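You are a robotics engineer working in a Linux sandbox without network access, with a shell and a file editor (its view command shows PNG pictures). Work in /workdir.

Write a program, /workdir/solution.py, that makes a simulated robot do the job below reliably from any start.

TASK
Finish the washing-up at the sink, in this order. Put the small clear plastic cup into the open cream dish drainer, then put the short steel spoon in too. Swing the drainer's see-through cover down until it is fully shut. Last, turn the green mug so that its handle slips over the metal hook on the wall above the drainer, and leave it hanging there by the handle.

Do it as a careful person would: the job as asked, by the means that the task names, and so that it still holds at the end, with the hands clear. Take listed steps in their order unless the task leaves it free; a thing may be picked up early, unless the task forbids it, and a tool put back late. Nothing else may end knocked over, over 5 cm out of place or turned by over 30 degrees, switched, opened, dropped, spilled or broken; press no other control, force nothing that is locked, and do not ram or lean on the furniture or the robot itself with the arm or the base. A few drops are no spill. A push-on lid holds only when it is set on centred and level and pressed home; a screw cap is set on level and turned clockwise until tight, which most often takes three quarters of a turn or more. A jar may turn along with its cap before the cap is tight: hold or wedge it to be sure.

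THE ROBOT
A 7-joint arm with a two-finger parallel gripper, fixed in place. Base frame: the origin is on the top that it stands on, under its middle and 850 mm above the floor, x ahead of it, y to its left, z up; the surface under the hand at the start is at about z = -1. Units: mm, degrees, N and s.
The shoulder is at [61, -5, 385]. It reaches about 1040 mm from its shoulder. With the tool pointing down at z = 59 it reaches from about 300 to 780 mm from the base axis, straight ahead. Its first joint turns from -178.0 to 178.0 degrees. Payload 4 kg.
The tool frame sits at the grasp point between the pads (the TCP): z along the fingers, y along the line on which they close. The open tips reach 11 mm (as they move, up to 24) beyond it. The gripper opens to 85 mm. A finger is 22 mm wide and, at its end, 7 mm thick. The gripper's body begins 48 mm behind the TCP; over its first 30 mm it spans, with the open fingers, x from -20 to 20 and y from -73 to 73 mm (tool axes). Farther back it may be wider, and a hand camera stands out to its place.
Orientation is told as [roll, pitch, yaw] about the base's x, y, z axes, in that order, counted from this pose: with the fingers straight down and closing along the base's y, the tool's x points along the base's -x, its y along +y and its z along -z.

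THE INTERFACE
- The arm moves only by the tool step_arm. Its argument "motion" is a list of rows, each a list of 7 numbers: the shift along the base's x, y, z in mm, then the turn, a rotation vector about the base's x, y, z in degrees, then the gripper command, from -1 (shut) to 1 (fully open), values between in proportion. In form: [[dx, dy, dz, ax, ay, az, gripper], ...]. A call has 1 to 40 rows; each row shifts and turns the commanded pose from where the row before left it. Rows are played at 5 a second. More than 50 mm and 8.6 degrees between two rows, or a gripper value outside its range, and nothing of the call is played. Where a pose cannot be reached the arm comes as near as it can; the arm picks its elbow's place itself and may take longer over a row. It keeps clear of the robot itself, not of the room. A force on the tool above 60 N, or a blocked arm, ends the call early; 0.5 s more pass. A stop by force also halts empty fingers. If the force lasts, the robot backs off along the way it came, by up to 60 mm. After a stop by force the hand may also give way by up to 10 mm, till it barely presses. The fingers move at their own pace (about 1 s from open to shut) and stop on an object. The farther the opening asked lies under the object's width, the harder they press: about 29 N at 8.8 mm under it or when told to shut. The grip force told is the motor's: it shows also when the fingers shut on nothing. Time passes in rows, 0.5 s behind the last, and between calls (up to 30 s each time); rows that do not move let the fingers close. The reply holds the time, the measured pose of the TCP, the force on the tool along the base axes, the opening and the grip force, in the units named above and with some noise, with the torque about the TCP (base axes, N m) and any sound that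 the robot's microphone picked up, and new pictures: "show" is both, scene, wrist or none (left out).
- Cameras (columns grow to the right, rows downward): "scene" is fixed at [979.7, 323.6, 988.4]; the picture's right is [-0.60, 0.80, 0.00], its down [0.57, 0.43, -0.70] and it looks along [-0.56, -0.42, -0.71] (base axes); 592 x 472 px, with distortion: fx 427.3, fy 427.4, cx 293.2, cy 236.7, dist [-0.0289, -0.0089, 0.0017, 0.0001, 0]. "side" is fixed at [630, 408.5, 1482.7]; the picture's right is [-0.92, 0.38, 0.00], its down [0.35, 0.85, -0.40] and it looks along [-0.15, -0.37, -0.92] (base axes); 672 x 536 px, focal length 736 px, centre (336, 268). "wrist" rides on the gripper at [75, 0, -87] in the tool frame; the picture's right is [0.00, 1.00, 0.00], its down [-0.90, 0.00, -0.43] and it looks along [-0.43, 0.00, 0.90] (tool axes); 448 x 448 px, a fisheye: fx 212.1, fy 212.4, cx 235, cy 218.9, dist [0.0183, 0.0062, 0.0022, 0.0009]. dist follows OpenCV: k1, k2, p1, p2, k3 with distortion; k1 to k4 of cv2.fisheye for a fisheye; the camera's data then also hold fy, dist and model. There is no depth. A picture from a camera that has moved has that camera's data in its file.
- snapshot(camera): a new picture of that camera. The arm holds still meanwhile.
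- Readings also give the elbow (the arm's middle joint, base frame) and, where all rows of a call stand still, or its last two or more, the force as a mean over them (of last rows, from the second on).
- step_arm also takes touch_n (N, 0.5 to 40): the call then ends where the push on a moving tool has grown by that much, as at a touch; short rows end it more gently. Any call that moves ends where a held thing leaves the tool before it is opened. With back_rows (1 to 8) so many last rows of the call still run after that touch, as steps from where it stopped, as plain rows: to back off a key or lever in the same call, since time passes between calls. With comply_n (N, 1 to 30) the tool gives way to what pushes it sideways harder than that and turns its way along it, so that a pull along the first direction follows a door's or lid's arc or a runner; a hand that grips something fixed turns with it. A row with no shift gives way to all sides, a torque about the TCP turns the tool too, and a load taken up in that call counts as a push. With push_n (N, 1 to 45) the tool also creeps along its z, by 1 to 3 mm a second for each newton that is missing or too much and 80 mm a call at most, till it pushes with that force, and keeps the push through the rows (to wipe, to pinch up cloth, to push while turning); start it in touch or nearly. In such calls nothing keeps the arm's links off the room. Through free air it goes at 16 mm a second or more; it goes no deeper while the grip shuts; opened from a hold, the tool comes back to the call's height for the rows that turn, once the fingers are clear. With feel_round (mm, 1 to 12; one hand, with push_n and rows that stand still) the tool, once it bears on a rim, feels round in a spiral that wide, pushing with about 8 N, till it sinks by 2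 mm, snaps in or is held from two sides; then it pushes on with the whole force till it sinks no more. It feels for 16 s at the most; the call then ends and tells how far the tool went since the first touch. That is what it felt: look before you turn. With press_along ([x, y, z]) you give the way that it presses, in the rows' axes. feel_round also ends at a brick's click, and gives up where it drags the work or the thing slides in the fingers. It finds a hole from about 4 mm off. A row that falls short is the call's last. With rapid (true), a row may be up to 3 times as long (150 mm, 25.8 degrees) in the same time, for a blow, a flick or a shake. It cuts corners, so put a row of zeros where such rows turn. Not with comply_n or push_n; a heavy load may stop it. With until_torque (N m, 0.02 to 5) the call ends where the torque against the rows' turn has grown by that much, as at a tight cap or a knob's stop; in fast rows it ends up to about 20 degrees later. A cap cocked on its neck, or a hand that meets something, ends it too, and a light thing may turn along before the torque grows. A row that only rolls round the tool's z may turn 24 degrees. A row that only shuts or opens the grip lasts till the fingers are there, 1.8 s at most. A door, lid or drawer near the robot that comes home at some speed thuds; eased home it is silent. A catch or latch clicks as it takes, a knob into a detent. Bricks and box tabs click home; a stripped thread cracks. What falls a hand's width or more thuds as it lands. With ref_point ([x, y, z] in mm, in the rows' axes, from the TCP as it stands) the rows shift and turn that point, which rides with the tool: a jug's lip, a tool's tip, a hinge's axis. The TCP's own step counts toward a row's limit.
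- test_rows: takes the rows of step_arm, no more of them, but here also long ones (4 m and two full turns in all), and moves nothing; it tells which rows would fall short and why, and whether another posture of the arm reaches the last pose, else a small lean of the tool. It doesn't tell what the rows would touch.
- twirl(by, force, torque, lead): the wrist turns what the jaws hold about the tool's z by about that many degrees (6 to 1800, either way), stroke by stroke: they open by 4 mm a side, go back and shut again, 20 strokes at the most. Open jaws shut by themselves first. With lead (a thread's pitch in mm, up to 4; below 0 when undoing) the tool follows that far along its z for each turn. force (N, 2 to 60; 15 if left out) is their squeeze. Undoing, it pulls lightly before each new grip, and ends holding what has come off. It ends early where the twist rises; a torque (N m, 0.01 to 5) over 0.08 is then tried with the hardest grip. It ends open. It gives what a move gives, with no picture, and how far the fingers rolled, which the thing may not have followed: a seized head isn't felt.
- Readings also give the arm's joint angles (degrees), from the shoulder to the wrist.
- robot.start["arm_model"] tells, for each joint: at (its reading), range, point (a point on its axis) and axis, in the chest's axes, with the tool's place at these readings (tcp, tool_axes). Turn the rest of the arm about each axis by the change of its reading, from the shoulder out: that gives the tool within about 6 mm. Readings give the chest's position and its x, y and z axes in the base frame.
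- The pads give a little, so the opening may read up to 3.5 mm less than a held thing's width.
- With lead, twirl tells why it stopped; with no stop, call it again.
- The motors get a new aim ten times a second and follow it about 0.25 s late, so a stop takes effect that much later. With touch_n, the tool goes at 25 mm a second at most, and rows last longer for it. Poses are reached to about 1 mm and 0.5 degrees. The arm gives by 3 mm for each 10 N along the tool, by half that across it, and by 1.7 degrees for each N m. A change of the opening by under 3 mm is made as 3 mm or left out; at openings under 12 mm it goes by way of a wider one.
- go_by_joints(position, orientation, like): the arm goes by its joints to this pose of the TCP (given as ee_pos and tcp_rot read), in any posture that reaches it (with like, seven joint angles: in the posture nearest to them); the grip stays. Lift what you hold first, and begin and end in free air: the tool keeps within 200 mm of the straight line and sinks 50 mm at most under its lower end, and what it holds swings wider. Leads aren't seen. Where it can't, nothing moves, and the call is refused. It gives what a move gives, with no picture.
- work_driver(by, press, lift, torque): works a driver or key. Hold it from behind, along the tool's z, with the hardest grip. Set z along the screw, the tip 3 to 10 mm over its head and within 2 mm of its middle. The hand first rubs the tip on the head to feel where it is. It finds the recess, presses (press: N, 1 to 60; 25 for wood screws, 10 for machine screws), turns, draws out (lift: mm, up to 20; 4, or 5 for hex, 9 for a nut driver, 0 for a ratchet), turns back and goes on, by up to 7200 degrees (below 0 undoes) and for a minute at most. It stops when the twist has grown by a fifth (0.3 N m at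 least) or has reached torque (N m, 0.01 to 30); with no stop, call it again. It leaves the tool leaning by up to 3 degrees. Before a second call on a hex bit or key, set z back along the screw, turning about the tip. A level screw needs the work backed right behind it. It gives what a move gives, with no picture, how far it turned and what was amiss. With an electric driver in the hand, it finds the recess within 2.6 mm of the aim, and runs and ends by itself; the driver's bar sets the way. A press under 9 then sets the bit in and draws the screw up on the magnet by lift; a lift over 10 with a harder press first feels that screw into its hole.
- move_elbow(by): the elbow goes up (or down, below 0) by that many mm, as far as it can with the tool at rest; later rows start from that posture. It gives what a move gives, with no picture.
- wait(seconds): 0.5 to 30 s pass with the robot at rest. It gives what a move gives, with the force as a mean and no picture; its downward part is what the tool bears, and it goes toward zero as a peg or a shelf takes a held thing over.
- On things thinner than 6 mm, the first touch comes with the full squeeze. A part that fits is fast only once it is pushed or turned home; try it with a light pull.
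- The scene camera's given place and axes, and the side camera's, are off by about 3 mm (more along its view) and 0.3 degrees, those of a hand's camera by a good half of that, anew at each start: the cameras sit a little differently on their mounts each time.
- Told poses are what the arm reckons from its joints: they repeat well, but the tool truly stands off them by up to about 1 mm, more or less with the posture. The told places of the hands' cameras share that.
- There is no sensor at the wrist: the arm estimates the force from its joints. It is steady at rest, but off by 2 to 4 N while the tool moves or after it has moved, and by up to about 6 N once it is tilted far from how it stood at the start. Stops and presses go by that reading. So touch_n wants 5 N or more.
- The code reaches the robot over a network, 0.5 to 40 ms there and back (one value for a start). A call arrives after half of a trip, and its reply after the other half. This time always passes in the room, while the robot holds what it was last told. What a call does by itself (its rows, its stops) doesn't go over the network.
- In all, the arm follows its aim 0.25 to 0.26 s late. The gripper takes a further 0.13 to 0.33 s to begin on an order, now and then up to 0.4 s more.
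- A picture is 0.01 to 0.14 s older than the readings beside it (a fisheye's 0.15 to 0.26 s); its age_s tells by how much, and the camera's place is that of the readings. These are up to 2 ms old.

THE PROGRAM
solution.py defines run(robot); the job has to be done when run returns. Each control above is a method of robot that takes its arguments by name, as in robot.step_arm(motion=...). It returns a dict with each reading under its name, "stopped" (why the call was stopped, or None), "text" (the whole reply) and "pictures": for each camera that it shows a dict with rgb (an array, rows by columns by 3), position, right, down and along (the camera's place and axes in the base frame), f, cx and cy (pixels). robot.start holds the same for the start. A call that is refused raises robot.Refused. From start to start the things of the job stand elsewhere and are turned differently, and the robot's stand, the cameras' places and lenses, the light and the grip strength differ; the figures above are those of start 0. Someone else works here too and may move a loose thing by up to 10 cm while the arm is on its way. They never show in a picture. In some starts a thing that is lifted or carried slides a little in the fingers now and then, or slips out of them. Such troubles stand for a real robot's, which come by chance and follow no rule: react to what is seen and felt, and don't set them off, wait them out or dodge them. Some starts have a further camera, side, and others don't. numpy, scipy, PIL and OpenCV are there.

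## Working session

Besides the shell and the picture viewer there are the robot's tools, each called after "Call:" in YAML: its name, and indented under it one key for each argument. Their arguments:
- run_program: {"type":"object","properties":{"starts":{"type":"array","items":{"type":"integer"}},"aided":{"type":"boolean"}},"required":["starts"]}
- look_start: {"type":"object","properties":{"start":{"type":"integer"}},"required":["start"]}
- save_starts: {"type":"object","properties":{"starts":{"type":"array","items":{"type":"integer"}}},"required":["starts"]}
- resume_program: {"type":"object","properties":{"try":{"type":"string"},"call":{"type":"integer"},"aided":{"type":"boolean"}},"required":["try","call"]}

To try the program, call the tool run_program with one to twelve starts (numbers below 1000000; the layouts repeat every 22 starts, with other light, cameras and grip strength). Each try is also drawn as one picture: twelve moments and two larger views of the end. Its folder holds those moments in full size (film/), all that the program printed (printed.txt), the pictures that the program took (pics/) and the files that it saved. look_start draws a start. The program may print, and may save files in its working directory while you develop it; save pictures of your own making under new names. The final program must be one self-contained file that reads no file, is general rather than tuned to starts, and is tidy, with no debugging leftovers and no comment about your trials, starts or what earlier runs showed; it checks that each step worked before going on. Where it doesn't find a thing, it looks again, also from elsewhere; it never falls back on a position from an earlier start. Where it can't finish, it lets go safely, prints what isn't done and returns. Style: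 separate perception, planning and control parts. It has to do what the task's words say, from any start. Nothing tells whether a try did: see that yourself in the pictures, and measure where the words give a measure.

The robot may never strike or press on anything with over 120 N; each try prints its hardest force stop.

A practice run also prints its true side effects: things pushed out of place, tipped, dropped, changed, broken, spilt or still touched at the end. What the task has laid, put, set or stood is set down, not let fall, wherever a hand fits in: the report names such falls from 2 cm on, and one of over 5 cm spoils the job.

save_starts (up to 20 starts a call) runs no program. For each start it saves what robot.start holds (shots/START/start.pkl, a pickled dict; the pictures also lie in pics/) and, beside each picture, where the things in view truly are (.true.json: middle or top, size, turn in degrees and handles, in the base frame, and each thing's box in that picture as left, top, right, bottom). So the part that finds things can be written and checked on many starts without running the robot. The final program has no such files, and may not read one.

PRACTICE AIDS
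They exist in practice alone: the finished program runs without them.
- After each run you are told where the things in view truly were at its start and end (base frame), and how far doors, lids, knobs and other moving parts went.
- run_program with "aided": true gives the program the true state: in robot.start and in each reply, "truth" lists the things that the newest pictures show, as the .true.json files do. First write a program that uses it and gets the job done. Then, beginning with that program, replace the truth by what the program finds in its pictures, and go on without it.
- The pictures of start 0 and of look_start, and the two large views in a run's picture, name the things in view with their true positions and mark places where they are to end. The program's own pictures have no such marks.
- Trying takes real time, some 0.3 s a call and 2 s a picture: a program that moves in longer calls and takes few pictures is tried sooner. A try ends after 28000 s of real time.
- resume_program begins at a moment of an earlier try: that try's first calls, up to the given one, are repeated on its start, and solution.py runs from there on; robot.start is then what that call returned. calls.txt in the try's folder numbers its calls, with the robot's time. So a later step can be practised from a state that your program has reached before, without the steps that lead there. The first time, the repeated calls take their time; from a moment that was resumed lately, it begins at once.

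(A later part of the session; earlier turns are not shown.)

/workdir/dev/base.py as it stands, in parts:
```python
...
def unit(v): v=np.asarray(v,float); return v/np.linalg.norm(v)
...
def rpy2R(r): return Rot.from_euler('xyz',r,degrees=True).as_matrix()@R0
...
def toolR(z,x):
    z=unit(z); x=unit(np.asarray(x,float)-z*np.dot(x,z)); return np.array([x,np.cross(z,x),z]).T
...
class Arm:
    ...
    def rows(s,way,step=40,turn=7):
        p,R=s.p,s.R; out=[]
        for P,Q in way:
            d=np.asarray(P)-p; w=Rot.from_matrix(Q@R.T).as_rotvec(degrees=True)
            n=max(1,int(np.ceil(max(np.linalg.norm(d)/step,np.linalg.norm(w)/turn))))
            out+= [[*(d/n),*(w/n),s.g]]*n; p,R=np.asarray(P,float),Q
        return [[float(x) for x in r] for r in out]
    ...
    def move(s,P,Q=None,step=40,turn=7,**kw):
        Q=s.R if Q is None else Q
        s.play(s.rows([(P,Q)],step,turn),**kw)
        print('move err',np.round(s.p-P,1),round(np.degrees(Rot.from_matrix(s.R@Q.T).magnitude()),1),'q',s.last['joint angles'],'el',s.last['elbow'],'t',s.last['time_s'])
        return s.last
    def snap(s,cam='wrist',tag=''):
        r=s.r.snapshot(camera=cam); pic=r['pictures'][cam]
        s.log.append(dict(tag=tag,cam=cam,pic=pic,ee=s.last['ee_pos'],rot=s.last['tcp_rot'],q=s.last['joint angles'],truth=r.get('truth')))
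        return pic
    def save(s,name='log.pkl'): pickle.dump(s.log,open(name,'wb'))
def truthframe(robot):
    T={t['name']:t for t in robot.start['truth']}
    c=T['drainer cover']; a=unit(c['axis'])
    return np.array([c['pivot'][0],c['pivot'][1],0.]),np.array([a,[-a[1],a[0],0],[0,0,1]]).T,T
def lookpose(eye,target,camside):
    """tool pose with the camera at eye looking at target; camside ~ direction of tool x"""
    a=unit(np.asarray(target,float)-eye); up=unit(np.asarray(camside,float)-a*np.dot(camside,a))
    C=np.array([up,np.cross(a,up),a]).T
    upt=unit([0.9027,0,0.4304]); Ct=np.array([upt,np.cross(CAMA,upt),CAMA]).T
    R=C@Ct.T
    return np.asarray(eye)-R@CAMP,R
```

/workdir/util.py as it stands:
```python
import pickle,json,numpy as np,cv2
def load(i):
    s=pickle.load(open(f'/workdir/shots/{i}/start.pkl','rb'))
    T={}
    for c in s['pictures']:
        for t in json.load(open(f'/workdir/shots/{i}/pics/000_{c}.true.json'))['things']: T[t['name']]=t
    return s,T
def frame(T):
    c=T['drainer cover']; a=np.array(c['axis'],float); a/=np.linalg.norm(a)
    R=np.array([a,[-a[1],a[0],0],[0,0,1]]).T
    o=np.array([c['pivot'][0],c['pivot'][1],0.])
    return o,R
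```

View /workdir/view/a.png

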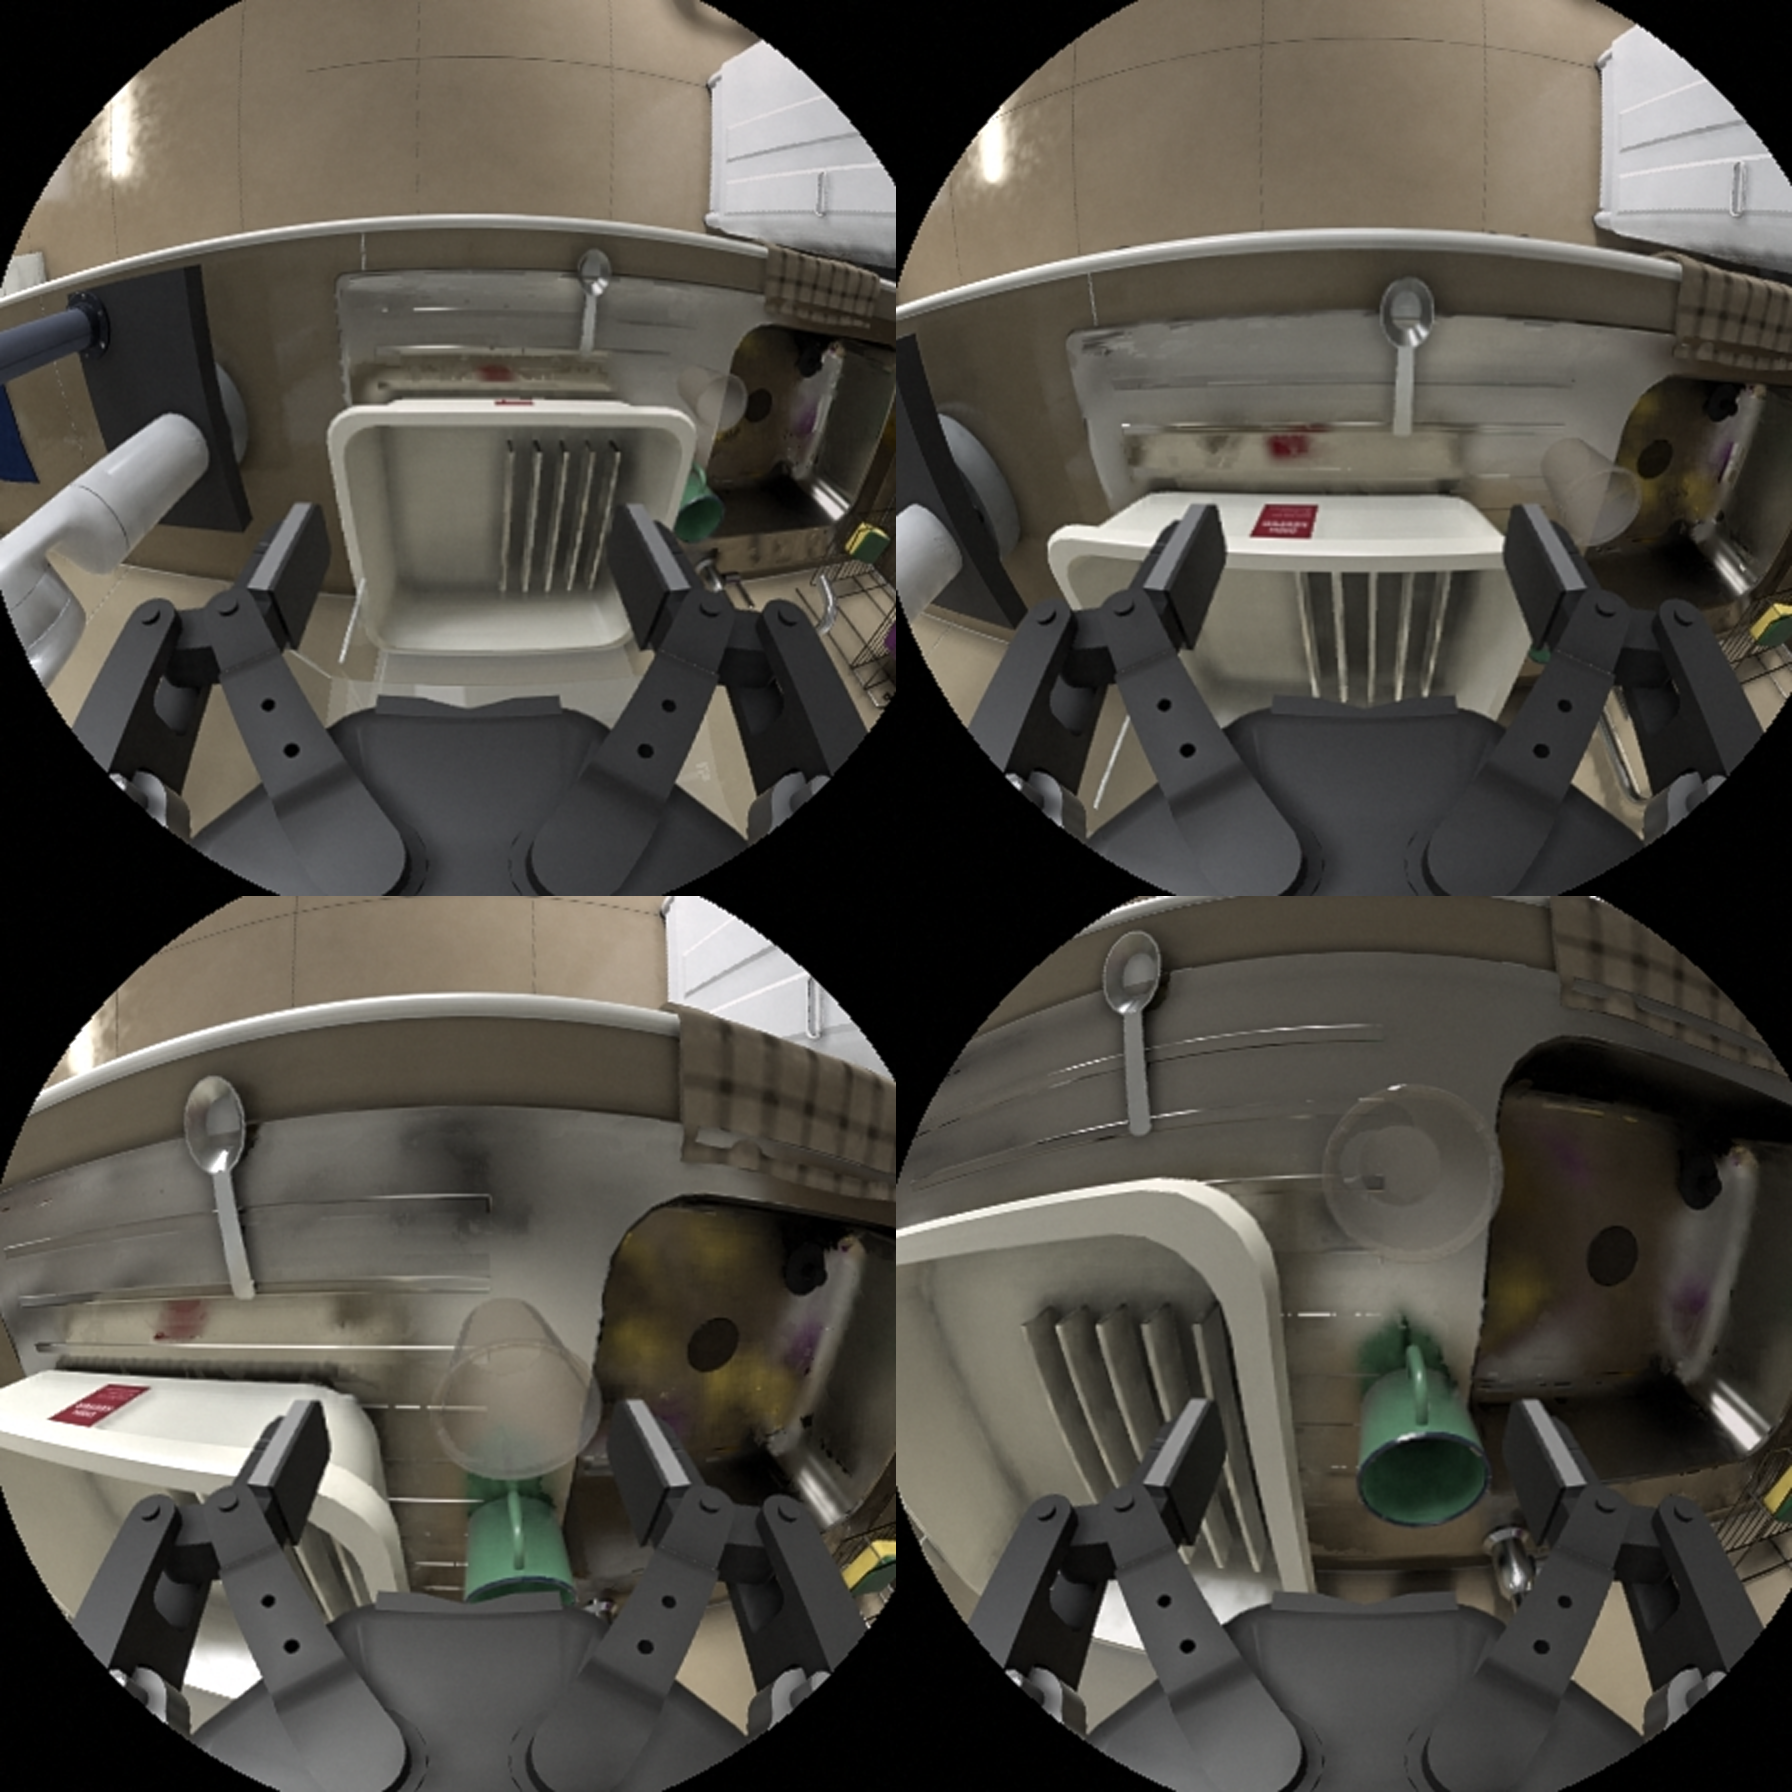

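```bash
cd /workdir && cat >> util.py <<'E'
def project(pic,P):
    P=np.asarray(P,float); d=P-pic['position']
    x,y,z=d@pic['right'],d@pic['down'],d@pic['along']
    fy=pic.get('fy',pic['f']); k=pic.get('dist'); m=pic.get('model')
    if m=='fisheye':
        r=np.hypot(x,y)+1e-12; t=np.arctan2(r,z); t2=t*t
        s=t*(1+t2*(k[0]+t2*(k[1]+t2*(k[2]+t2*k[3]))))/r; a,b=x*s,y*s
    else:
        a,b=x/z,y/z
        if k is not None:
            r2=a*a+b*b; g=1+r2*(k[0]+r2*(k[1]+r2*k[4]))
            a,b=a*g+2*k[2]*a*b+k[3]*(r2+2*a*a),b*g+k[2]*(r2+2*b*b)+2*k[3]*a*b
    return np.stack([pic['f']*a+pic['cx'],fy*b+pic['cy']],-1)
def plane_view(pic,origin,ex,ey,xr,yr,res,interp=cv2.INTER_CUBIC):
    xs=np.arange(xr[0],xr[1],res); ys=np.arange(yr[0],yr[1],res if yr[1]>yr[0] else -res)
    X,Y=np.meshgrid(xs,ys); P=np.asarray(origin)+X[...,None]*np.asarray(ex)+Y[...,None]*np.asarray(ey)
    uv=project(pic,P).astype(np.float32)
    return cv2.remap(np.ascontiguousarray(pic['rgb'][...,::-1]),uv[...,0],uv[...,1],interp)
def grid(im,xr,yr,res,step=20,col=(0,255,255)):
    im=im.copy(); ov=im.copy(); sy=1 if yr[1]>yr[0] else -1
    for x in np.arange(np.ceil(xr[0]/step)*step,xr[1],step):
        c=int(round((x-xr[0])/res)); cv2.line(ov,(c,0),(c,im.shape[0]),col,1); cv2.putText(im,str(int(x)),(c+2,12),0,0.4,col,1); cv2.putText(ov,str(int(x)),(c+2,12),0,0.4,col,1)
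    for y in np.arange(np.ceil(min(yr)/step)*step,max(yr),step):
        r=int(round((y-yr[0])/res*sy)); cv2.line(ov,(0,r),(im.shape[1],r),col,1); cv2.putText(im,str(int(y)),(2,r-2),0,0.4,col,1); cv2.putText(ov,str(int(y)),(2,r-2),0,0.4,col,1)
    return cv2.addWeighted(im,0.8,ov,0.2,0)
E
python3 -c "
from util import *
ims=[cv2.resize(cv2.imread(f'shots/{i}/pics/000_wrist.png'),None,fx=1.5,fy=1.5,interpolation=cv2.INTER_CUBIC) for i in (4,13)]
cv2.imwrite('view/a.png',np.hstack(ims))"
```

```text
(no output)
```

View /workdir/view/a.png

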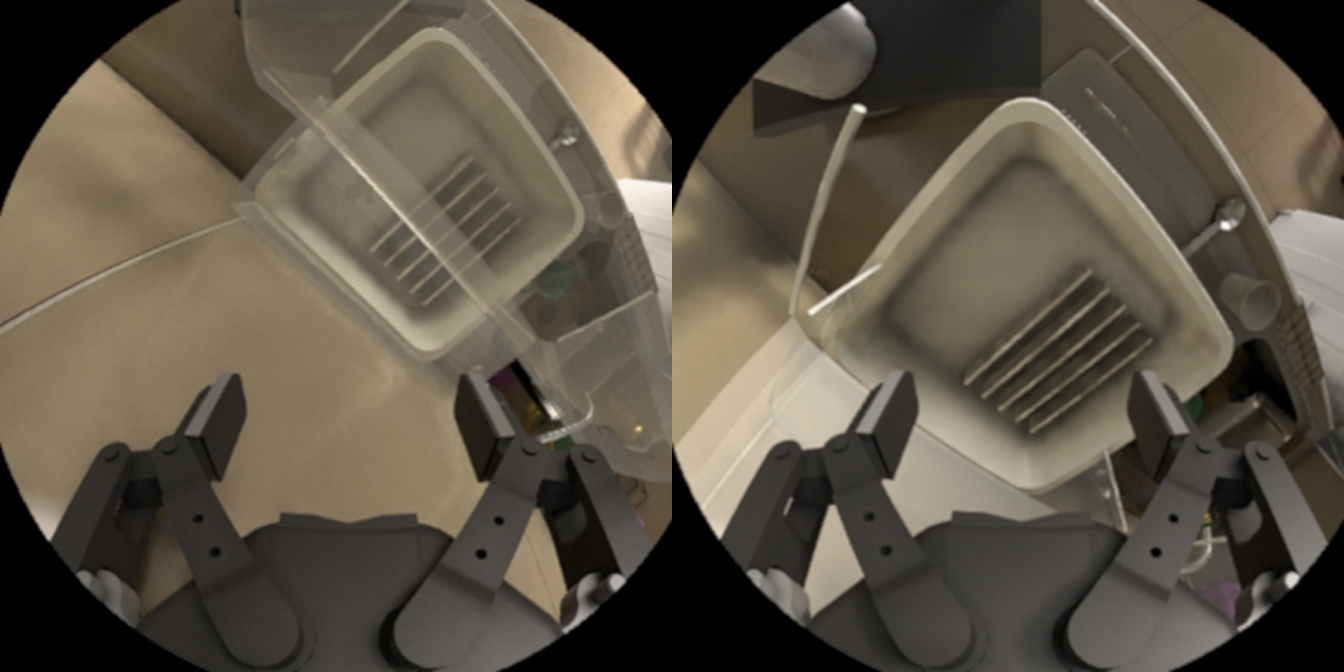

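```bash
cd /workdir && python3 -c "
from util import *
ims=[]
xr=(-260,260); yr=(600,0); res=0.8
for i,u in ((14,188),(15,-188)):
    s,T=load(i); o,D=frame(T); pic=s['pictures']['scene']
    im=plane_view(pic,o+D@[u,0,0],D[:,1],D[:,2],xr,yr,res)
    im=cv2.normalize(im,None,0,330,cv2.NORM_MINMAX,cv2.CV_32F).clip(0,255).astype(np.uint8)
    ims.append(grid(im,xr,yr,res,50))
xr=(-240,-100); yr=(600,440); res=0.3
h=[]
for i in (4,14):
    s,T=load(i); o,D=frame(T); pic=s['pictures']['scene']
    im=plane_view(pic,o+D@[72,0,0],D[:,1],D[:,2],xr,yr,res)
    h.append(cv2.resize(grid(im,xr,yr,res,20),(328,375)))
cv2.imwrite('view/a.png',np.hstack(ims+[np.vstack(h)]))"
```

```text
(no output)
```

View /workdir/view/a.png

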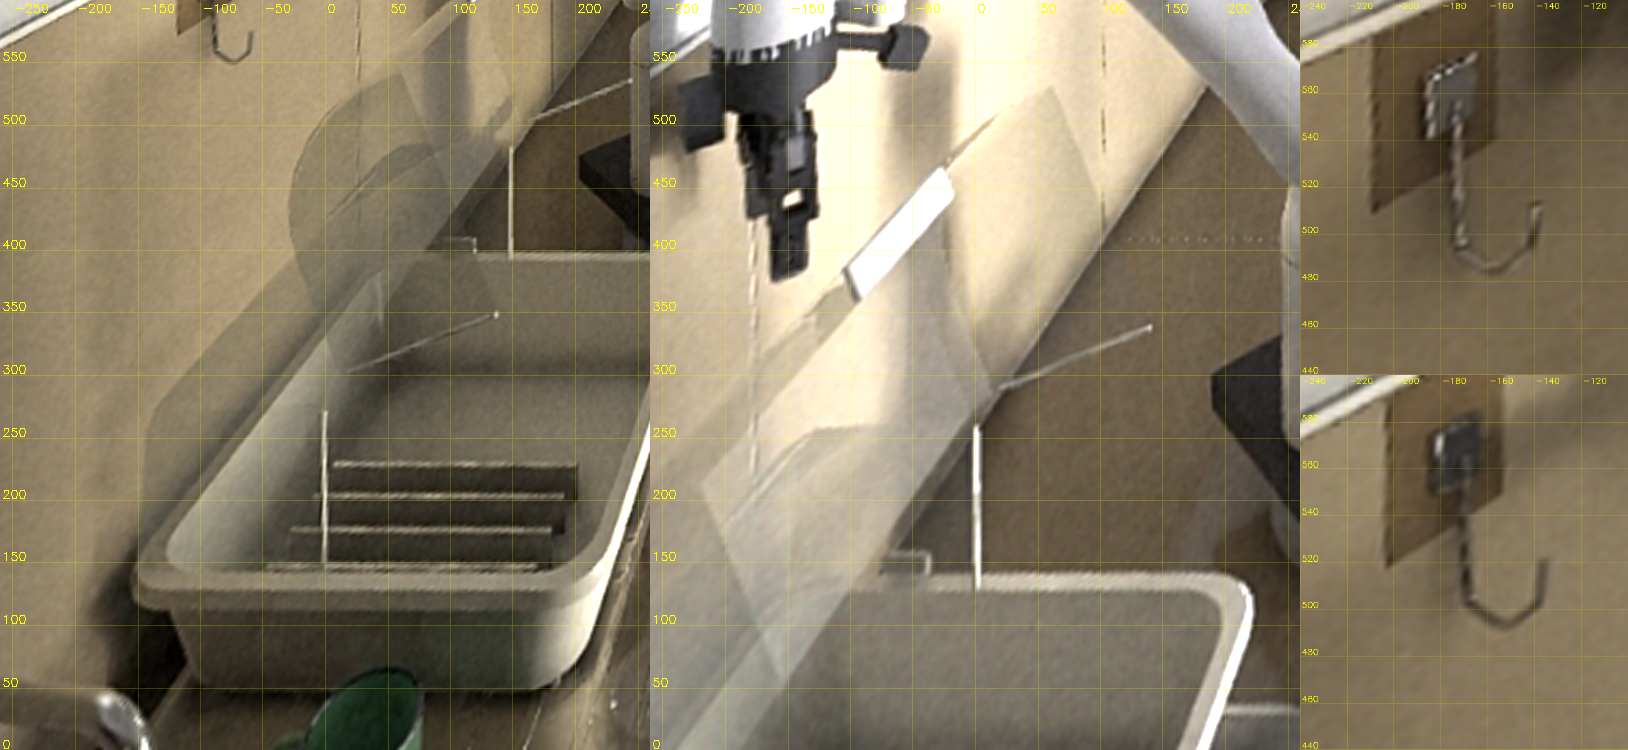

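```bash
cd /workdir && cat > dev/kin.py <<'E'
class Kin:
    def __init__(s,start):
        m=start['arm_model']; C=np.array(start['chest axes']).T; c=np.array(start['chest position'])
        s.at=np.array(m['at']); s.lim=np.array(m['range'])
        s.pt=np.array(m['point'])@C.T+c; s.ax=np.array([unit(a) for a in m['axis']])@C.T
        s.tcp=C@np.array(m['tcp'])+c; s.R=C@np.array(m['tool_axes']).T
        u,_,vt=np.linalg.svd(s.R); s.R=u@vt
    def fk(s,q):
        Rs=Rot.from_rotvec(s.ax*np.radians(np.asarray(q)-s.at)[:,None]).as_matrix()
        R=np.eye(3); t=np.zeros(3); P=np.zeros((7,3)); A=np.zeros((7,3))
        for i in range(7):
            P[i]=R@s.pt[i]+t; A[i]=R@s.ax[i]
            t=R@(s.pt[i]-Rs[i]@s.pt[i])+t; R=R@Rs[i]
        return R@s.tcp+t,R@s.R,P,A
    def ik(s,P,Q,q,n=30):
        q=np.array(q,float)
        for _ in range(n):
            p,R,J,A=s.fk(q); e=np.r_[(P-p)/1000,Rot.from_matrix(Q@R.T).as_rotvec()*0.3]
            if np.abs(e).max()<2e-4: break
            M=np.vstack([np.cross(A,p-J).T/1000,A.T*0.3])
            dq=M.T@np.linalg.solve(M@M.T+1e-4*np.eye(6),e)
            dq*=min(1,0.3/np.abs(dq).max()); q=np.clip(q+np.degrees(dq),s.lim[:,0],s.lim[:,1])
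        return q,np.abs(e).max()*1000
E
cat > dev/t1.py <<'E'
s=pickle.load(open('shots/0/start.pkl','rb')); K=Kin(s)
L=pickle.load(open('runs/003_start0/log.pkl','rb'))
q=np.array(s['joint angles']); p=np.array(s['ee_pos']); R=rpy2R(s['tcp_rot'])
for l in L[:5]:
    P,Q=np.array(l['ee']),rpy2R(l['rot']); w=Rot.from_matrix(Q@R.T).as_rotvec()
    for t in np.linspace(0,1,20): q,e=K.ik(p+(P-p)*t,Rot.from_rotvec(w*t).as_matrix()@R,q)
    print(np.round(q,1),l['q'],np.round(K.fk(l['q'])[0]-P,1)); p,R=P,Q
print(np.round(K.fk(np.zeros(7))[2],1),np.round(K.fk(np.zeros(7))[3],2),K.fk(np.zeros(7))[:2])
E
cat dev/base.py dev/kin.py dev/t1.py > /tmp/t.py; python3 /tmp/t.py
python3 -c "
from util import *
L=pickle.load(open('runs/003_start0/log.pkl','rb'))
s,T=load(0); o,D=frame(T)
xr=(-220,220); yr=(250,-190); res=0.55
a=grid(plane_view(L[0]['pic'],o+[0,0,133],D[:,0],D[:,1],xr,yr,res),xr,yr,res)
b=grid(plane_view(L[0]['pic'],o+[0,0,18],D[:,0],D[:,1],xr,yr,res),xr,yr,res)
cv2.imwrite('view/a.png',np.hstack([a,b]))"
```

```text
[15.6 12.1 -4.8 90.2  0.8 78.1 69.5] [15.1, 12.1, -5.4, 90.2, 0.9, 78.1, 69.3] [-0.1  0.3  0. ]
[16.  35.2 -3.5 88.9  2.6 55.8 69.7] [15.1, 35.2, -4.9, 88.9, 3.5, 55.8, 69.0] [0.1 0.6 0.3]
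[11.3 53.9 -2.7 57.1  2.4 69.1 76.3] [11.0, 53.9, -3.3, 57.1, 2.9, 69.2, 76.1] [-0.2 -0.   0.3]
[ 6.5 61.4 -2.6 53.8  2.6 64.7 81.1] [6.2, 61.4, -3.5, 53.8, 3.4, 64.7, 80.7] [0.4 0.1 0.4]
[-2.3 58.5 -3.1 54.7  3.  66.7 89.5] [-2.9, 58.6, -4.4, 54.5, 4.2, 66.9, 89.0] [-0.  -0.6 -0.1]
[[ 5.9900e+01 -1.0000e-01  2.5660e+02]
 [ 5.9900e+01 -5.5000e+00  3.8490e+02]
 [ 5.9900e+01 -1.1900e+01  5.9530e+02]
 [ 5.9900e+01 -5.5000e+00  8.0570e+02]
 [ 5.9900e+01  9.0000e-01  1.0141e+03]
 [ 5.9900e+01  1.1000e+00  1.1201e+03]
 [ 5.9900e+01  1.3000e+00  1.2875e+03]] [[ 0.  0.  1.]
 [ 0.  1.  0.]
 [ 0. -0. -1.]
 [ 0.  1.  0.]
 [ 0.  0. -1.]
 [ 0.  1.  0.]
 [ 0.  0. -1.]] (array([5.99197337e+01, 1.22339211e+00, 1.42957694e+03]), array([[-9.99999980e-01, -1.33606923e-04, -1.46154700e-04],
       [ 1.33608011e-04, -9.99999991e-01, -7.43669833e-06],
       [-1.46153705e-04, -7.45622562e-06,  9.99999989e-01]]))
```

View /workdir/view/a.png

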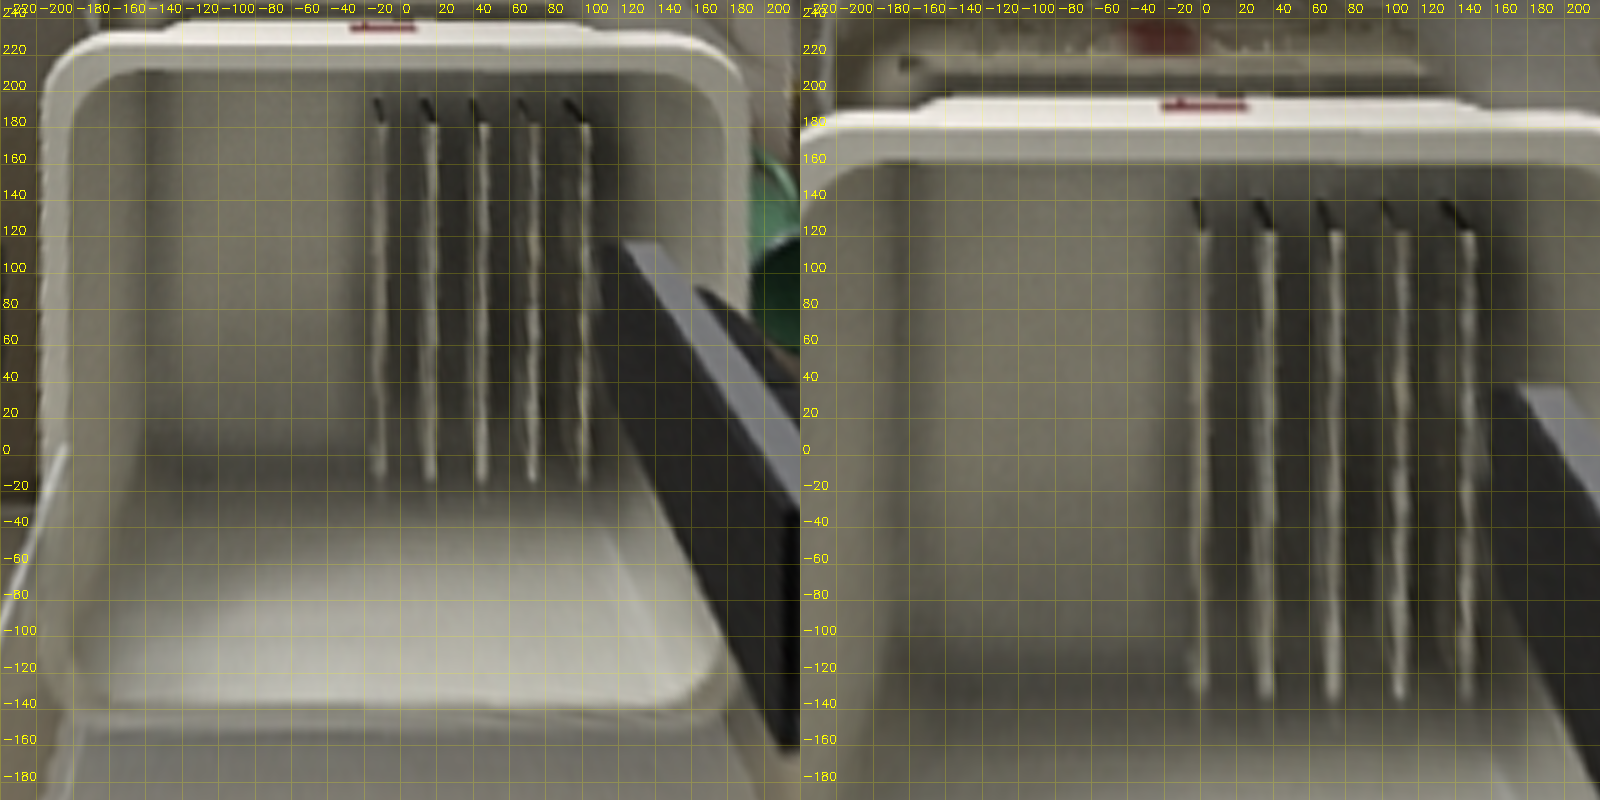

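```bash
cd /workdir && cat > dev/e2.py <<'E'
def run(robot):
    A=Arm(robot); o,D,T=truthframe(robot)
    W=lambda p:o+D@np.array(p,float); V=lambda v:D@np.array(v,float)
    def go(P,Q,tag):
        r=robot.test_rows(motion=A.rows([(P,Q)],400,80)); print(tag,'TEST',r['text'])
        if 'every row' in r['text']:
            A.move(P,Q); A.snap(tag=tag)
    def look(eye,tg,side,tag):
        P,Q=lookpose(W(eye),W(tg),V(side)); go(P,Q,tag)
    Qd=toolR([0,0,-1],V([0,1,0]))
    go(W([-50,300,420]),Qd,'front')
    look([0,330,480],[0,60,100],[0,1,1],'tub1')
    look([-120,330,400],[0,60,100],[0,1,1],'tub2')
    look([120,330,400],[0,60,100],[0,1,1],'tub3')
    look([0,330,620],[0,50,480],[0,1,1],'tab1')
    look([0,230,640],[0,50,500],[0,1,1],'tab2')
    look([-130,160,680],[0,50,520],[1,0,1],'tab3')
    look([-150,50,700],[0,50,500],[1,0,1],'tab4')
    look([-150,50,700],[72,-150,450],[1,0,1],'hook')
    look([-130,200,680],[0,50,520],[1,0,1],'tab5')
    go(W([100,330,400]),toolR([0,0,-1],V([1,0,0])),'mid')
    go(W([250,230,250]),toolR(V([0.2,0,-1]),V([1,0,0])),'m1')
    go(W([290,150,170]),toolR(V([0.3,0,-1]),V([1,0,0])),'m2')
    go(W([290,80,170]),toolR(V([0.2,0,-1]),V([1,0,0])),'m3')
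    A.save()
E
cat dev/base.py dev/e2.py > solution.py
```

```text
(no output)
```

Call:
run_program:
  starts: [0]
  aided: true

```text
start 0: the program ran to its end; ended at 29 s after 40 calls; force stops 0; side effects: drainer lid is still touched; picture: runs/004_start0/film.png
truly, at the start (base frame, mm): clear plastic cup middle [729.0, 51.0, 44.0], turned -93.0 degrees; dish drainer top [388.0, -88.0, 18.0], turned -90.0 degrees; short steel spoon middle [570.0, 143.0, 7.0], turned 0.0 degrees; drainer cover middle [478.0, -163.0, 421.0], turned to 112.0 degrees (shut 0.0, open 112.0); enamel mug middle [743.0, -105.0, 42.0], turned 95.0 degrees; drainer wall hook top [550.0, -318.0, 486.0], turned -180.0 degrees
truly, at the end (base frame, mm): clear plastic cup middle [729.0, 51.0, 44.0], turned -93.0 degrees; dish drainer top [390.0, -90.0, 21.0], turned -92.0 degrees; short steel spoon middle [570.0, 143.0, 7.0], turned 0.0 degrees; drainer cover middle [478.0, -175.0, 423.0], turned to 112.0 degrees (shut 0.0, open 112.0); enamel mug middle [743.0, -105.0, 42.0], turned 95.0 degrees; drainer wall hook top [550.0, -318.0, 486.0], turned -180.0 degrees; kitchen tap lever middle [886.0, -288.0, 53.0], turned to 0.0 degrees (shut 0.0, open 80.0); covered dish drainer middle [479.0, -145.0, 143.0], turned -92.0 degrees; grey sink rag middle [944.0, 226.0, -20.0], its own corners [[824.0, 247.0, -80.0], [826.0, 160.0, 2.0], [1063.0, 164.0, 2.0], [1058.0, 247.0, -83.0]], 57% lying open; purple cutlery caddy middle [1150.0, -220.0, 326.0], turned -170.0 degrees
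truly, parts that move: drainer cover turns from 0 (shut) to 112 (open) degrees: 112 at the start, 112 to 112 on the way, 112 at the end; kitchen tap lever turns from 0 (shut) to 80 (open) degrees: 0 at the start, 0 to 0 on the way, 0 at the end
9]
chest axes: [[1.0, 0.0, -0.0001], [0.0, 1.0, -0.0002], [0.0001, 0.0002, 1.0]]
hardest press of base, trunk or arm so far: 48 N
stops so far: 1
stopped in row 4: the arm was blocked (upper arm on something outside); the commanded pose is now the measured one
move err [10.6 39.9 -5.7] 19.1 q [87.5, -44.0, 12.7, 129.1, 75.5, 98.2, -74.2] el [53.1, -291.0, 689.0] t 17.4
hook TEST every row is in reach
STOP time_s: 18.3
ee_pos: [380.7, -81.4, 590.6]
tcp_rot: [33.4, 62.1, -163.3]
wrist_force: [0.0, 1.4, 2.1]
wrist_torque: [-0.09, 0.38, -0.09]
gripper_width: 85.1
grasp_force: 0.2
joint angles: [86.7, -43.9, 12.5, 129.2, 76.0, 98.0, -72.8]
elbow: [48.9, -291.1, 689.0]
joints allow a turn about the tool's z of: [110.0, -250.0]
the upper arm leant on something, up to 54 N
chest position: [-0.1, -0.1, 384.9]
chest axes: [[1.0, 0.0, -0.0001], [0.0, 1.0, -0.0001], [0.0001, 0.0001, 1.0]]
hardest press of base, trunk or arm so far: 53 N
stops so far: 2
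stopped in row 2: the arm was blocked; the commanded pose is now the measured one
move err [ 11.9  92.7 -17.9] 11.4 q [86.7, -43.9, 12.5, 129.2, 76.0, 98.0, -72.8] el [48.9, -291.1, 689.0] t 18.3
tab5 TEST every row is in reach
move err [-0.4 -1.2  0.8] 0.3 q [84.6, -20.7, 15.5, 128.9, 74.6, 100.1, -87.5] el [51.9, -147.0, 778.8] t 20.2
mid TEST every row is in reach
move err [-0.5  0.8  0.5] 0.5 q [34.9, 35.3, 35.9, 62.8, -20.2, 87.7, -3.3] el [266.1, 135.0, 726.0] t 24.0
m1 TEST every row is in reach
move err [ 0.3 -0.2  0. ] 0.2 q [20.3, 50.9, 32.7, 62.7, -28.1, 61.9, 10.8] el [371.0, 107.9, 647.0] t 26.6
m2 TEST every row is in reach
move err [ 0.7 -0.2 -1.1] 0.2 q [10.6, 57.5, 27.6, 64.7, -32.4, 47.9, 20.9] el [412.1, 59.8, 608.0] t 27.9
m3 TEST every row is in reach
STOP time_s: 29.1
ee_pos: [771.8, -56.3, 174.9]
tcp_rot: [-0.2, 13.5, -179.0]
wrist_force: [0.0, 0.7, 0.3]
wrist_torque: [-0.16, 0.0, 0.08]
gripper_width: 85.1
grasp_force: 0.0
joint angles: [5.6, 59.4, 27.1, 57.6, -30.8, 55.4, 22.7]
elbow: [422.9, 30.0, 595.9]
joints allow a turn about the tool's z of: [210.0, -190.0]
the forearm leant on something, up to 30 N
chest position: [-0.1, -0.1, 384.9]
chest axes: [[1.0, -0.0001, 0.0], [0.0001, 1.0, -0.0001], [0.0, 0.0001, 1.0]]
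hardest press of base, trunk or arm so far: 53 N
stops so far: 3
stopped in row 2: the arm was blocked (forearm on something outside); the commanded pose is now the measured one
move err [ 3.8 31.7  4.9] 2.4 q [5.6, 59.4, 27.1, 57.6, -30.8, 55.4, 22.7] el [422.9, 30.0, 595.9] t 29.1
```

```bash
cd /workdir && grep -E "TEST|move err" runs/004_start0/printed.txt | head -18 | cut -c1-170; python3 -c "
import cv2,numpy as np,pickle
L=pickle.load(open('runs/004_start0/log.pkl','rb'))
print([l['tag'] for l in L])
ims={l['tag']:cv2.putText(cv2.resize(l['pic']['rgb'][...,::-1],None,fx=1.3,fy=1.3,interpolation=cv2.INTER_CUBIC),l['tag'],(5,25),0,0.9,(0,0,255),2) for l in L}
cv2.imwrite('view/a.png',np.vstack([np.hstack([ims[k] for k in ('tub2','tab2','tab3')]),np.hstack([ims[k] for k in ('hook','m1','m2')])]))"
```

```text
front TEST every row is in reach
move err [1.  0.4 0.4] 0.4 q [15.1, 12.1, -5.4, 90.2, 0.9, 78.1, 69.3] el [146.0, 18.1, 796.2] t 3.2
tub1 TEST every row is in reach
move err [-0.4  0.  -0.2] 0.2 q [14.5, 18.0, -3.0, 85.5, 10.5, 79.4, 70.5] el [186.9, 27.0, 785.1] t 4.1
tub2 TEST every row is in reach
move err [0.1 0.6 0.3] 0.3 q [57.0, 15.4, -10.8, 140.1, 65.1, 63.4, -92.0] el [125.1, 90.0, 791.1] t 7.8
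tub3 TEST would fall short: row 3 (row 3: joint 6 at its end (1 is at the shoulder); short by 43.0 mm and 30.0 degrees; no clear posture reaches the last pose from here; 
tab1 TEST every row is in reach
move err [-0.2 -1.2  0.1] 0.4 q [61.1, 46.2, 36.1, 74.6, 52.0, 110.8, -114.4] el [213.8, 265.1, 673.1] t 11.4
tab2 TEST every row is in reach
move err [ 0.1  0.3 -0.2] 0.2 q [59.0, 36.2, 41.0, 82.5, 48.8, 100.0, -112.9] el [196.0, 212.0, 721.8] t 13.4
tab3 TEST every row is in reach
move err [ 0.3 -0.2 -0.1] 0.6 q [86.4, -32.5, 15.7, 131.3, 77.0, 97.9, -82.5] el [51.0, -224.0, 741.1] t 16.2
tab4 TEST every row is in reach
move err [10.6 39.9 -5.7] 19.1 q [87.5, -44.0, 12.7, 129.1, 75.5, 98.2, -74.2] el [53.1, -291.0, 689.0] t 17.4
hook TEST every row is in reach
move err [ 11.9  92.7 -17.9] 11.4 q [86.7, -43.9, 12.5, 129.2, 76.0, 98.0, -72.8] el [48.9, -291.1, 689.0] t 18.3
tab5 TEST every row is in reach
['front', 'tub1', 'tub2', 'tab1', 'tab2', 'tab3', 'tab4', 'hook', 'tab5', 'mid', 'm1', 'm2', 'm3']
```

View /workdir/view/a.png

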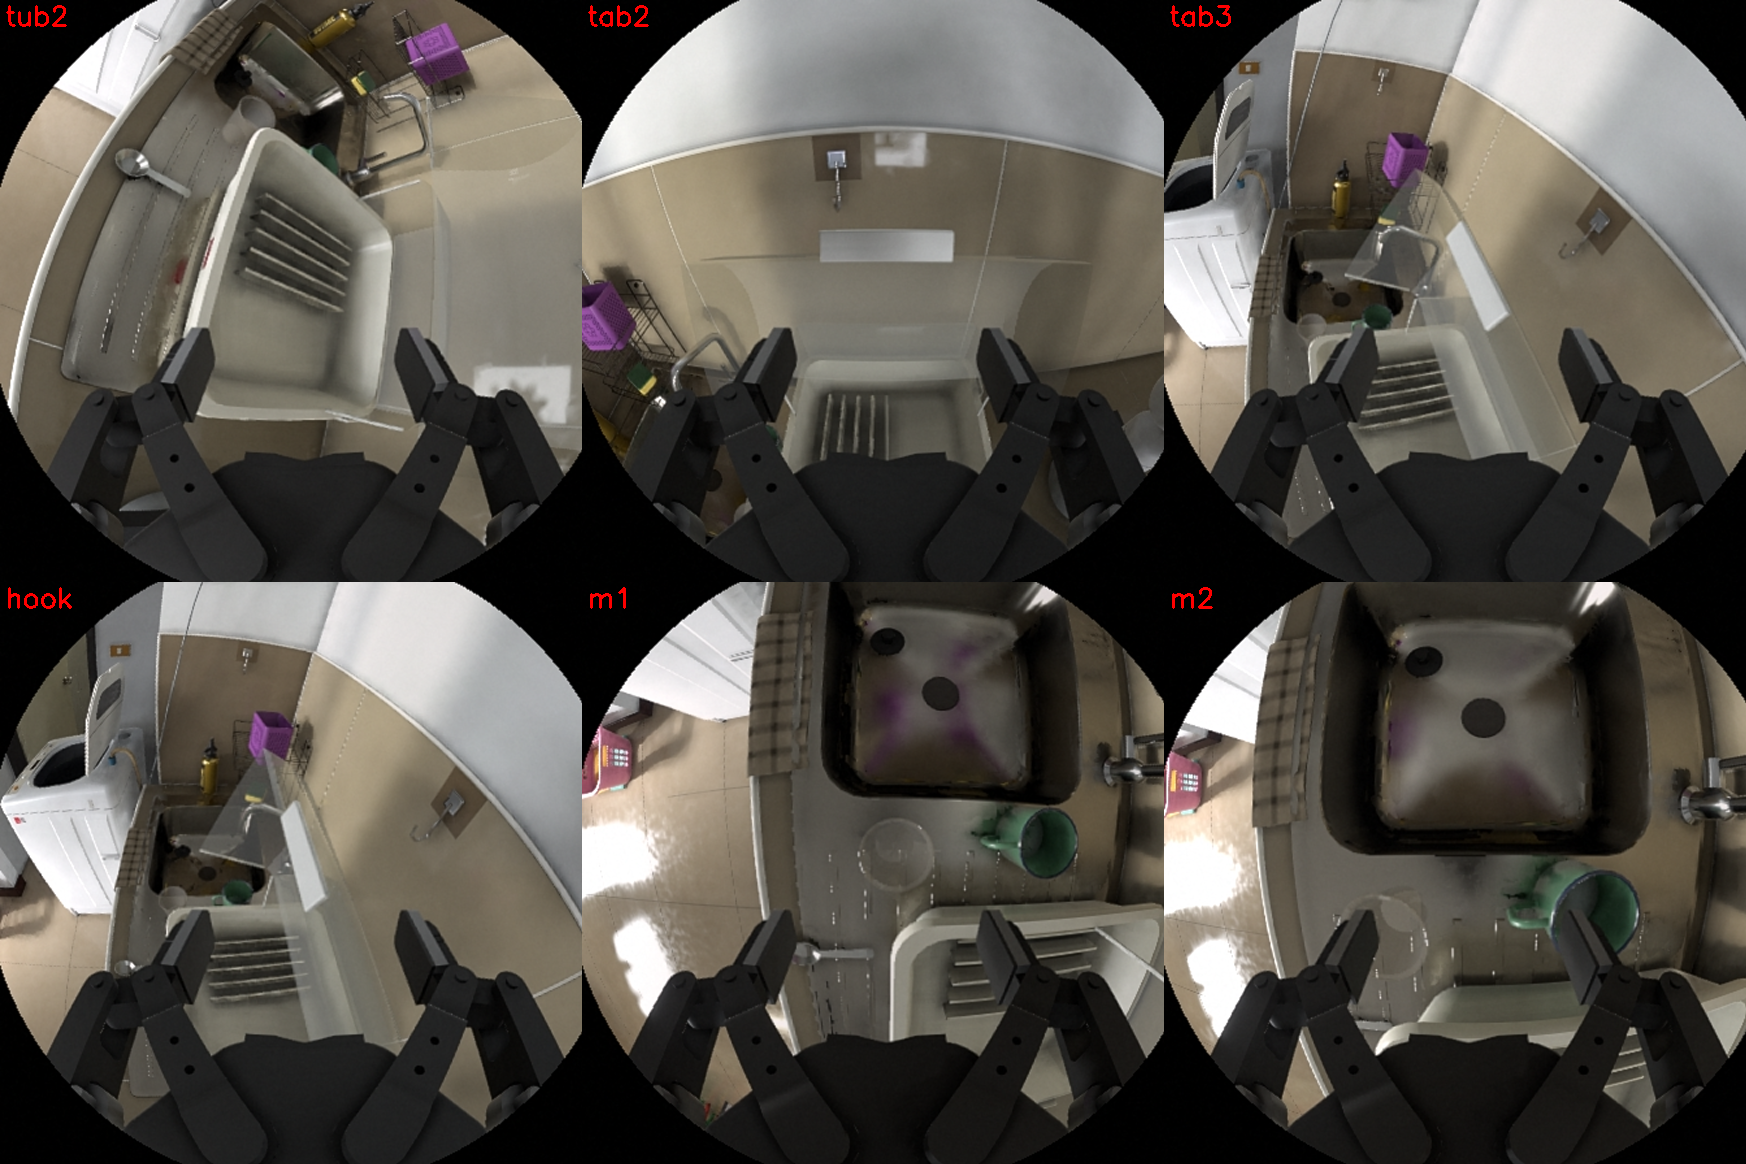

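```bash
cd /workdir && cat >> util.py <<'E'
def ray(pic,uv):
    uv=np.asarray(uv,float); a=(uv[...,0]-pic['cx'])/pic['f']; b=(uv[...,1]-pic['cy'])/pic.get('fy',pic['f']); k=pic.get('dist')
    if pic.get('model')=='fisheye':
        r=np.hypot(a,b)+1e-12; t=r.copy()
        for _ in range(8): t2=t*t; t=r/(1+t2*(k[0]+t2*(k[1]+t2*(k[2]+t2*k[3]))))
        x,y,z=a/r*np.sin(t),b/r*np.sin(t),np.cos(t)
    else:
        x,y=a.copy(),b.copy()
        if k is not None:
            for _ in range(8):
                r2=x*x+y*y; g=1+r2*(k[0]+r2*(k[1]+r2*k[4]))
                x,y=(a-2*k[2]*x*y-k[3]*(r2+2*x*x))/g,(b-k[2]*(r2+2*y*y)-2*k[3]*x*y)/g
        z=np.ones_like(x)
    d=x[...,None]*pic['right']+y[...,None]*pic['down']+z[...,None]*pic['along']
    return d/np.linalg.norm(d,axis=-1,keepdims=True)
def tri(obs):
    M=np.zeros((3,3)); b=np.zeros(3)
    for pic,uv in obs:
        d=ray(pic,uv); Pm=np.eye(3)-np.outer(d,d); M+=Pm; b+=Pm@pic['position']
    X=np.linalg.solve(M,b); return X,[np.round(project(p,X)-uv,1).tolist() for p,uv in obs]
E
python3 -c "
from util import *
L={l['tag']:l['pic'] for l in pickle.load(open('runs/004_start0/log.pkl','rb'))}
s,T=load(0); o,D=frame(T)
a=np.radians(112); t=np.array([0,np.cos(a),np.sin(a)]); n=np.array([0,np.sin(a),-np.cos(a)])
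xr=(-70,70); yr=(30,-30); res=0.3
ims=[grid(plane_view(L[k],o+np.array([0,50,545])+3*n,D[:,0],t,xr,yr,res),xr,yr,res,10) for k in ('tab1','tab2','tab3','hook')]
xr=(-200,-120); yr=(590,470); res=0.3
h=[grid(plane_view(L[k],o+np.array([72,0,0]),D[:,1],D[:,2],xr,yr,res),xr,yr,res,10) for k in ('tab3','hook','tab5')]
cv2.imwrite('view/a.png',np.hstack([np.vstack(ims[:2]),np.vstack(ims[2:])]+h))"
```

```text
(no output)
```

View /workdir/view/a.png

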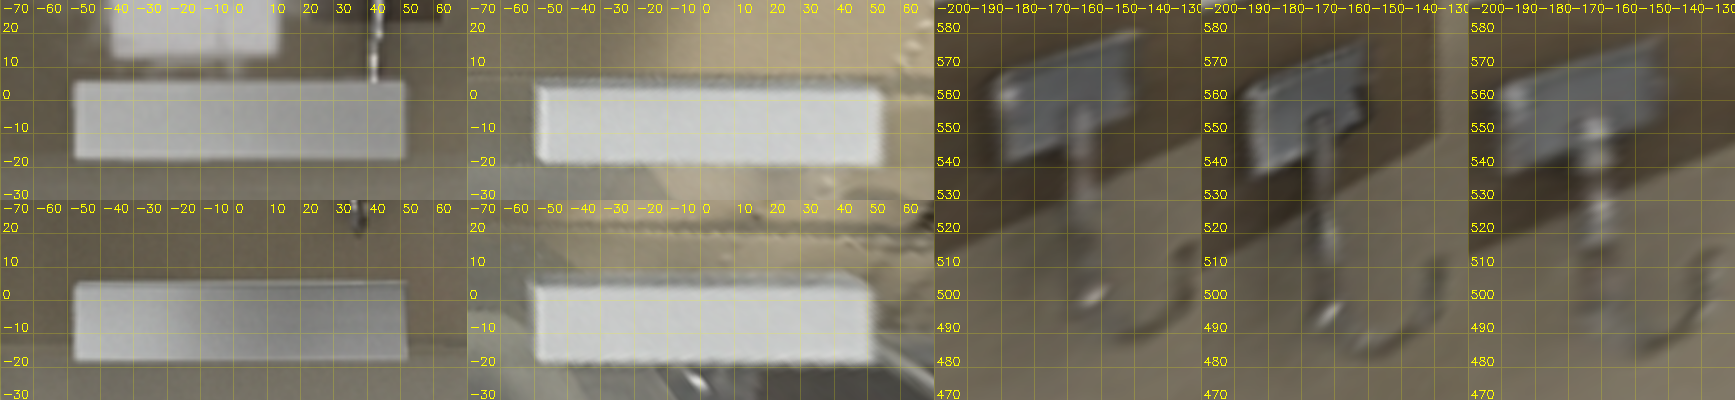

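```bash
cd /workdir && cat > dev/t2.py <<'E'
from util import *
def crop(i,cam,c,half,sc):
    s,T=load(i); pic=s['pictures'][cam]; p=np.array(s['ee_pos']); R=rpy2R(s['tcp_rot'])
    return s,pic,p,R
ims=[]
for i,cam,ax in ((2,'scene',0),(15,'scene',0),(13,'scene',0),(22,'scene',1)):
    s,T=load(i); pic=s['pictures'][cam]; p=np.array(s['ee_pos']); R=rpy2R(s['tcp_rot'])
    xr=(-130,130); yr=(-380,50); res=0.6
    im=plane_view(pic,p,R[:,ax],R[:,2],xr,yr,res)
    im=(255*(im/255.)**0.6).astype(np.uint8)
    ims.append(grid(im,xr,yr,res,40)); print(np.round(R.T@(pic['position']-p)))
cv2.imwrite('view/a.png',np.hstack(ims))
E
cat dev/base.py dev/kin.py dev/t2.py > /tmp/t.py; PYTHONPATH=. python3 /tmp/t.py
```

```text
Traceback (most recent call last):
  File "/tmp/t.py", line 74, in <module>
    from util import *
  File "/workdir/util.py", line 1, in <module>
    import pickle,json,numpy as np,cv2
ModuleNotFoundError: No module named 'cv2'
```

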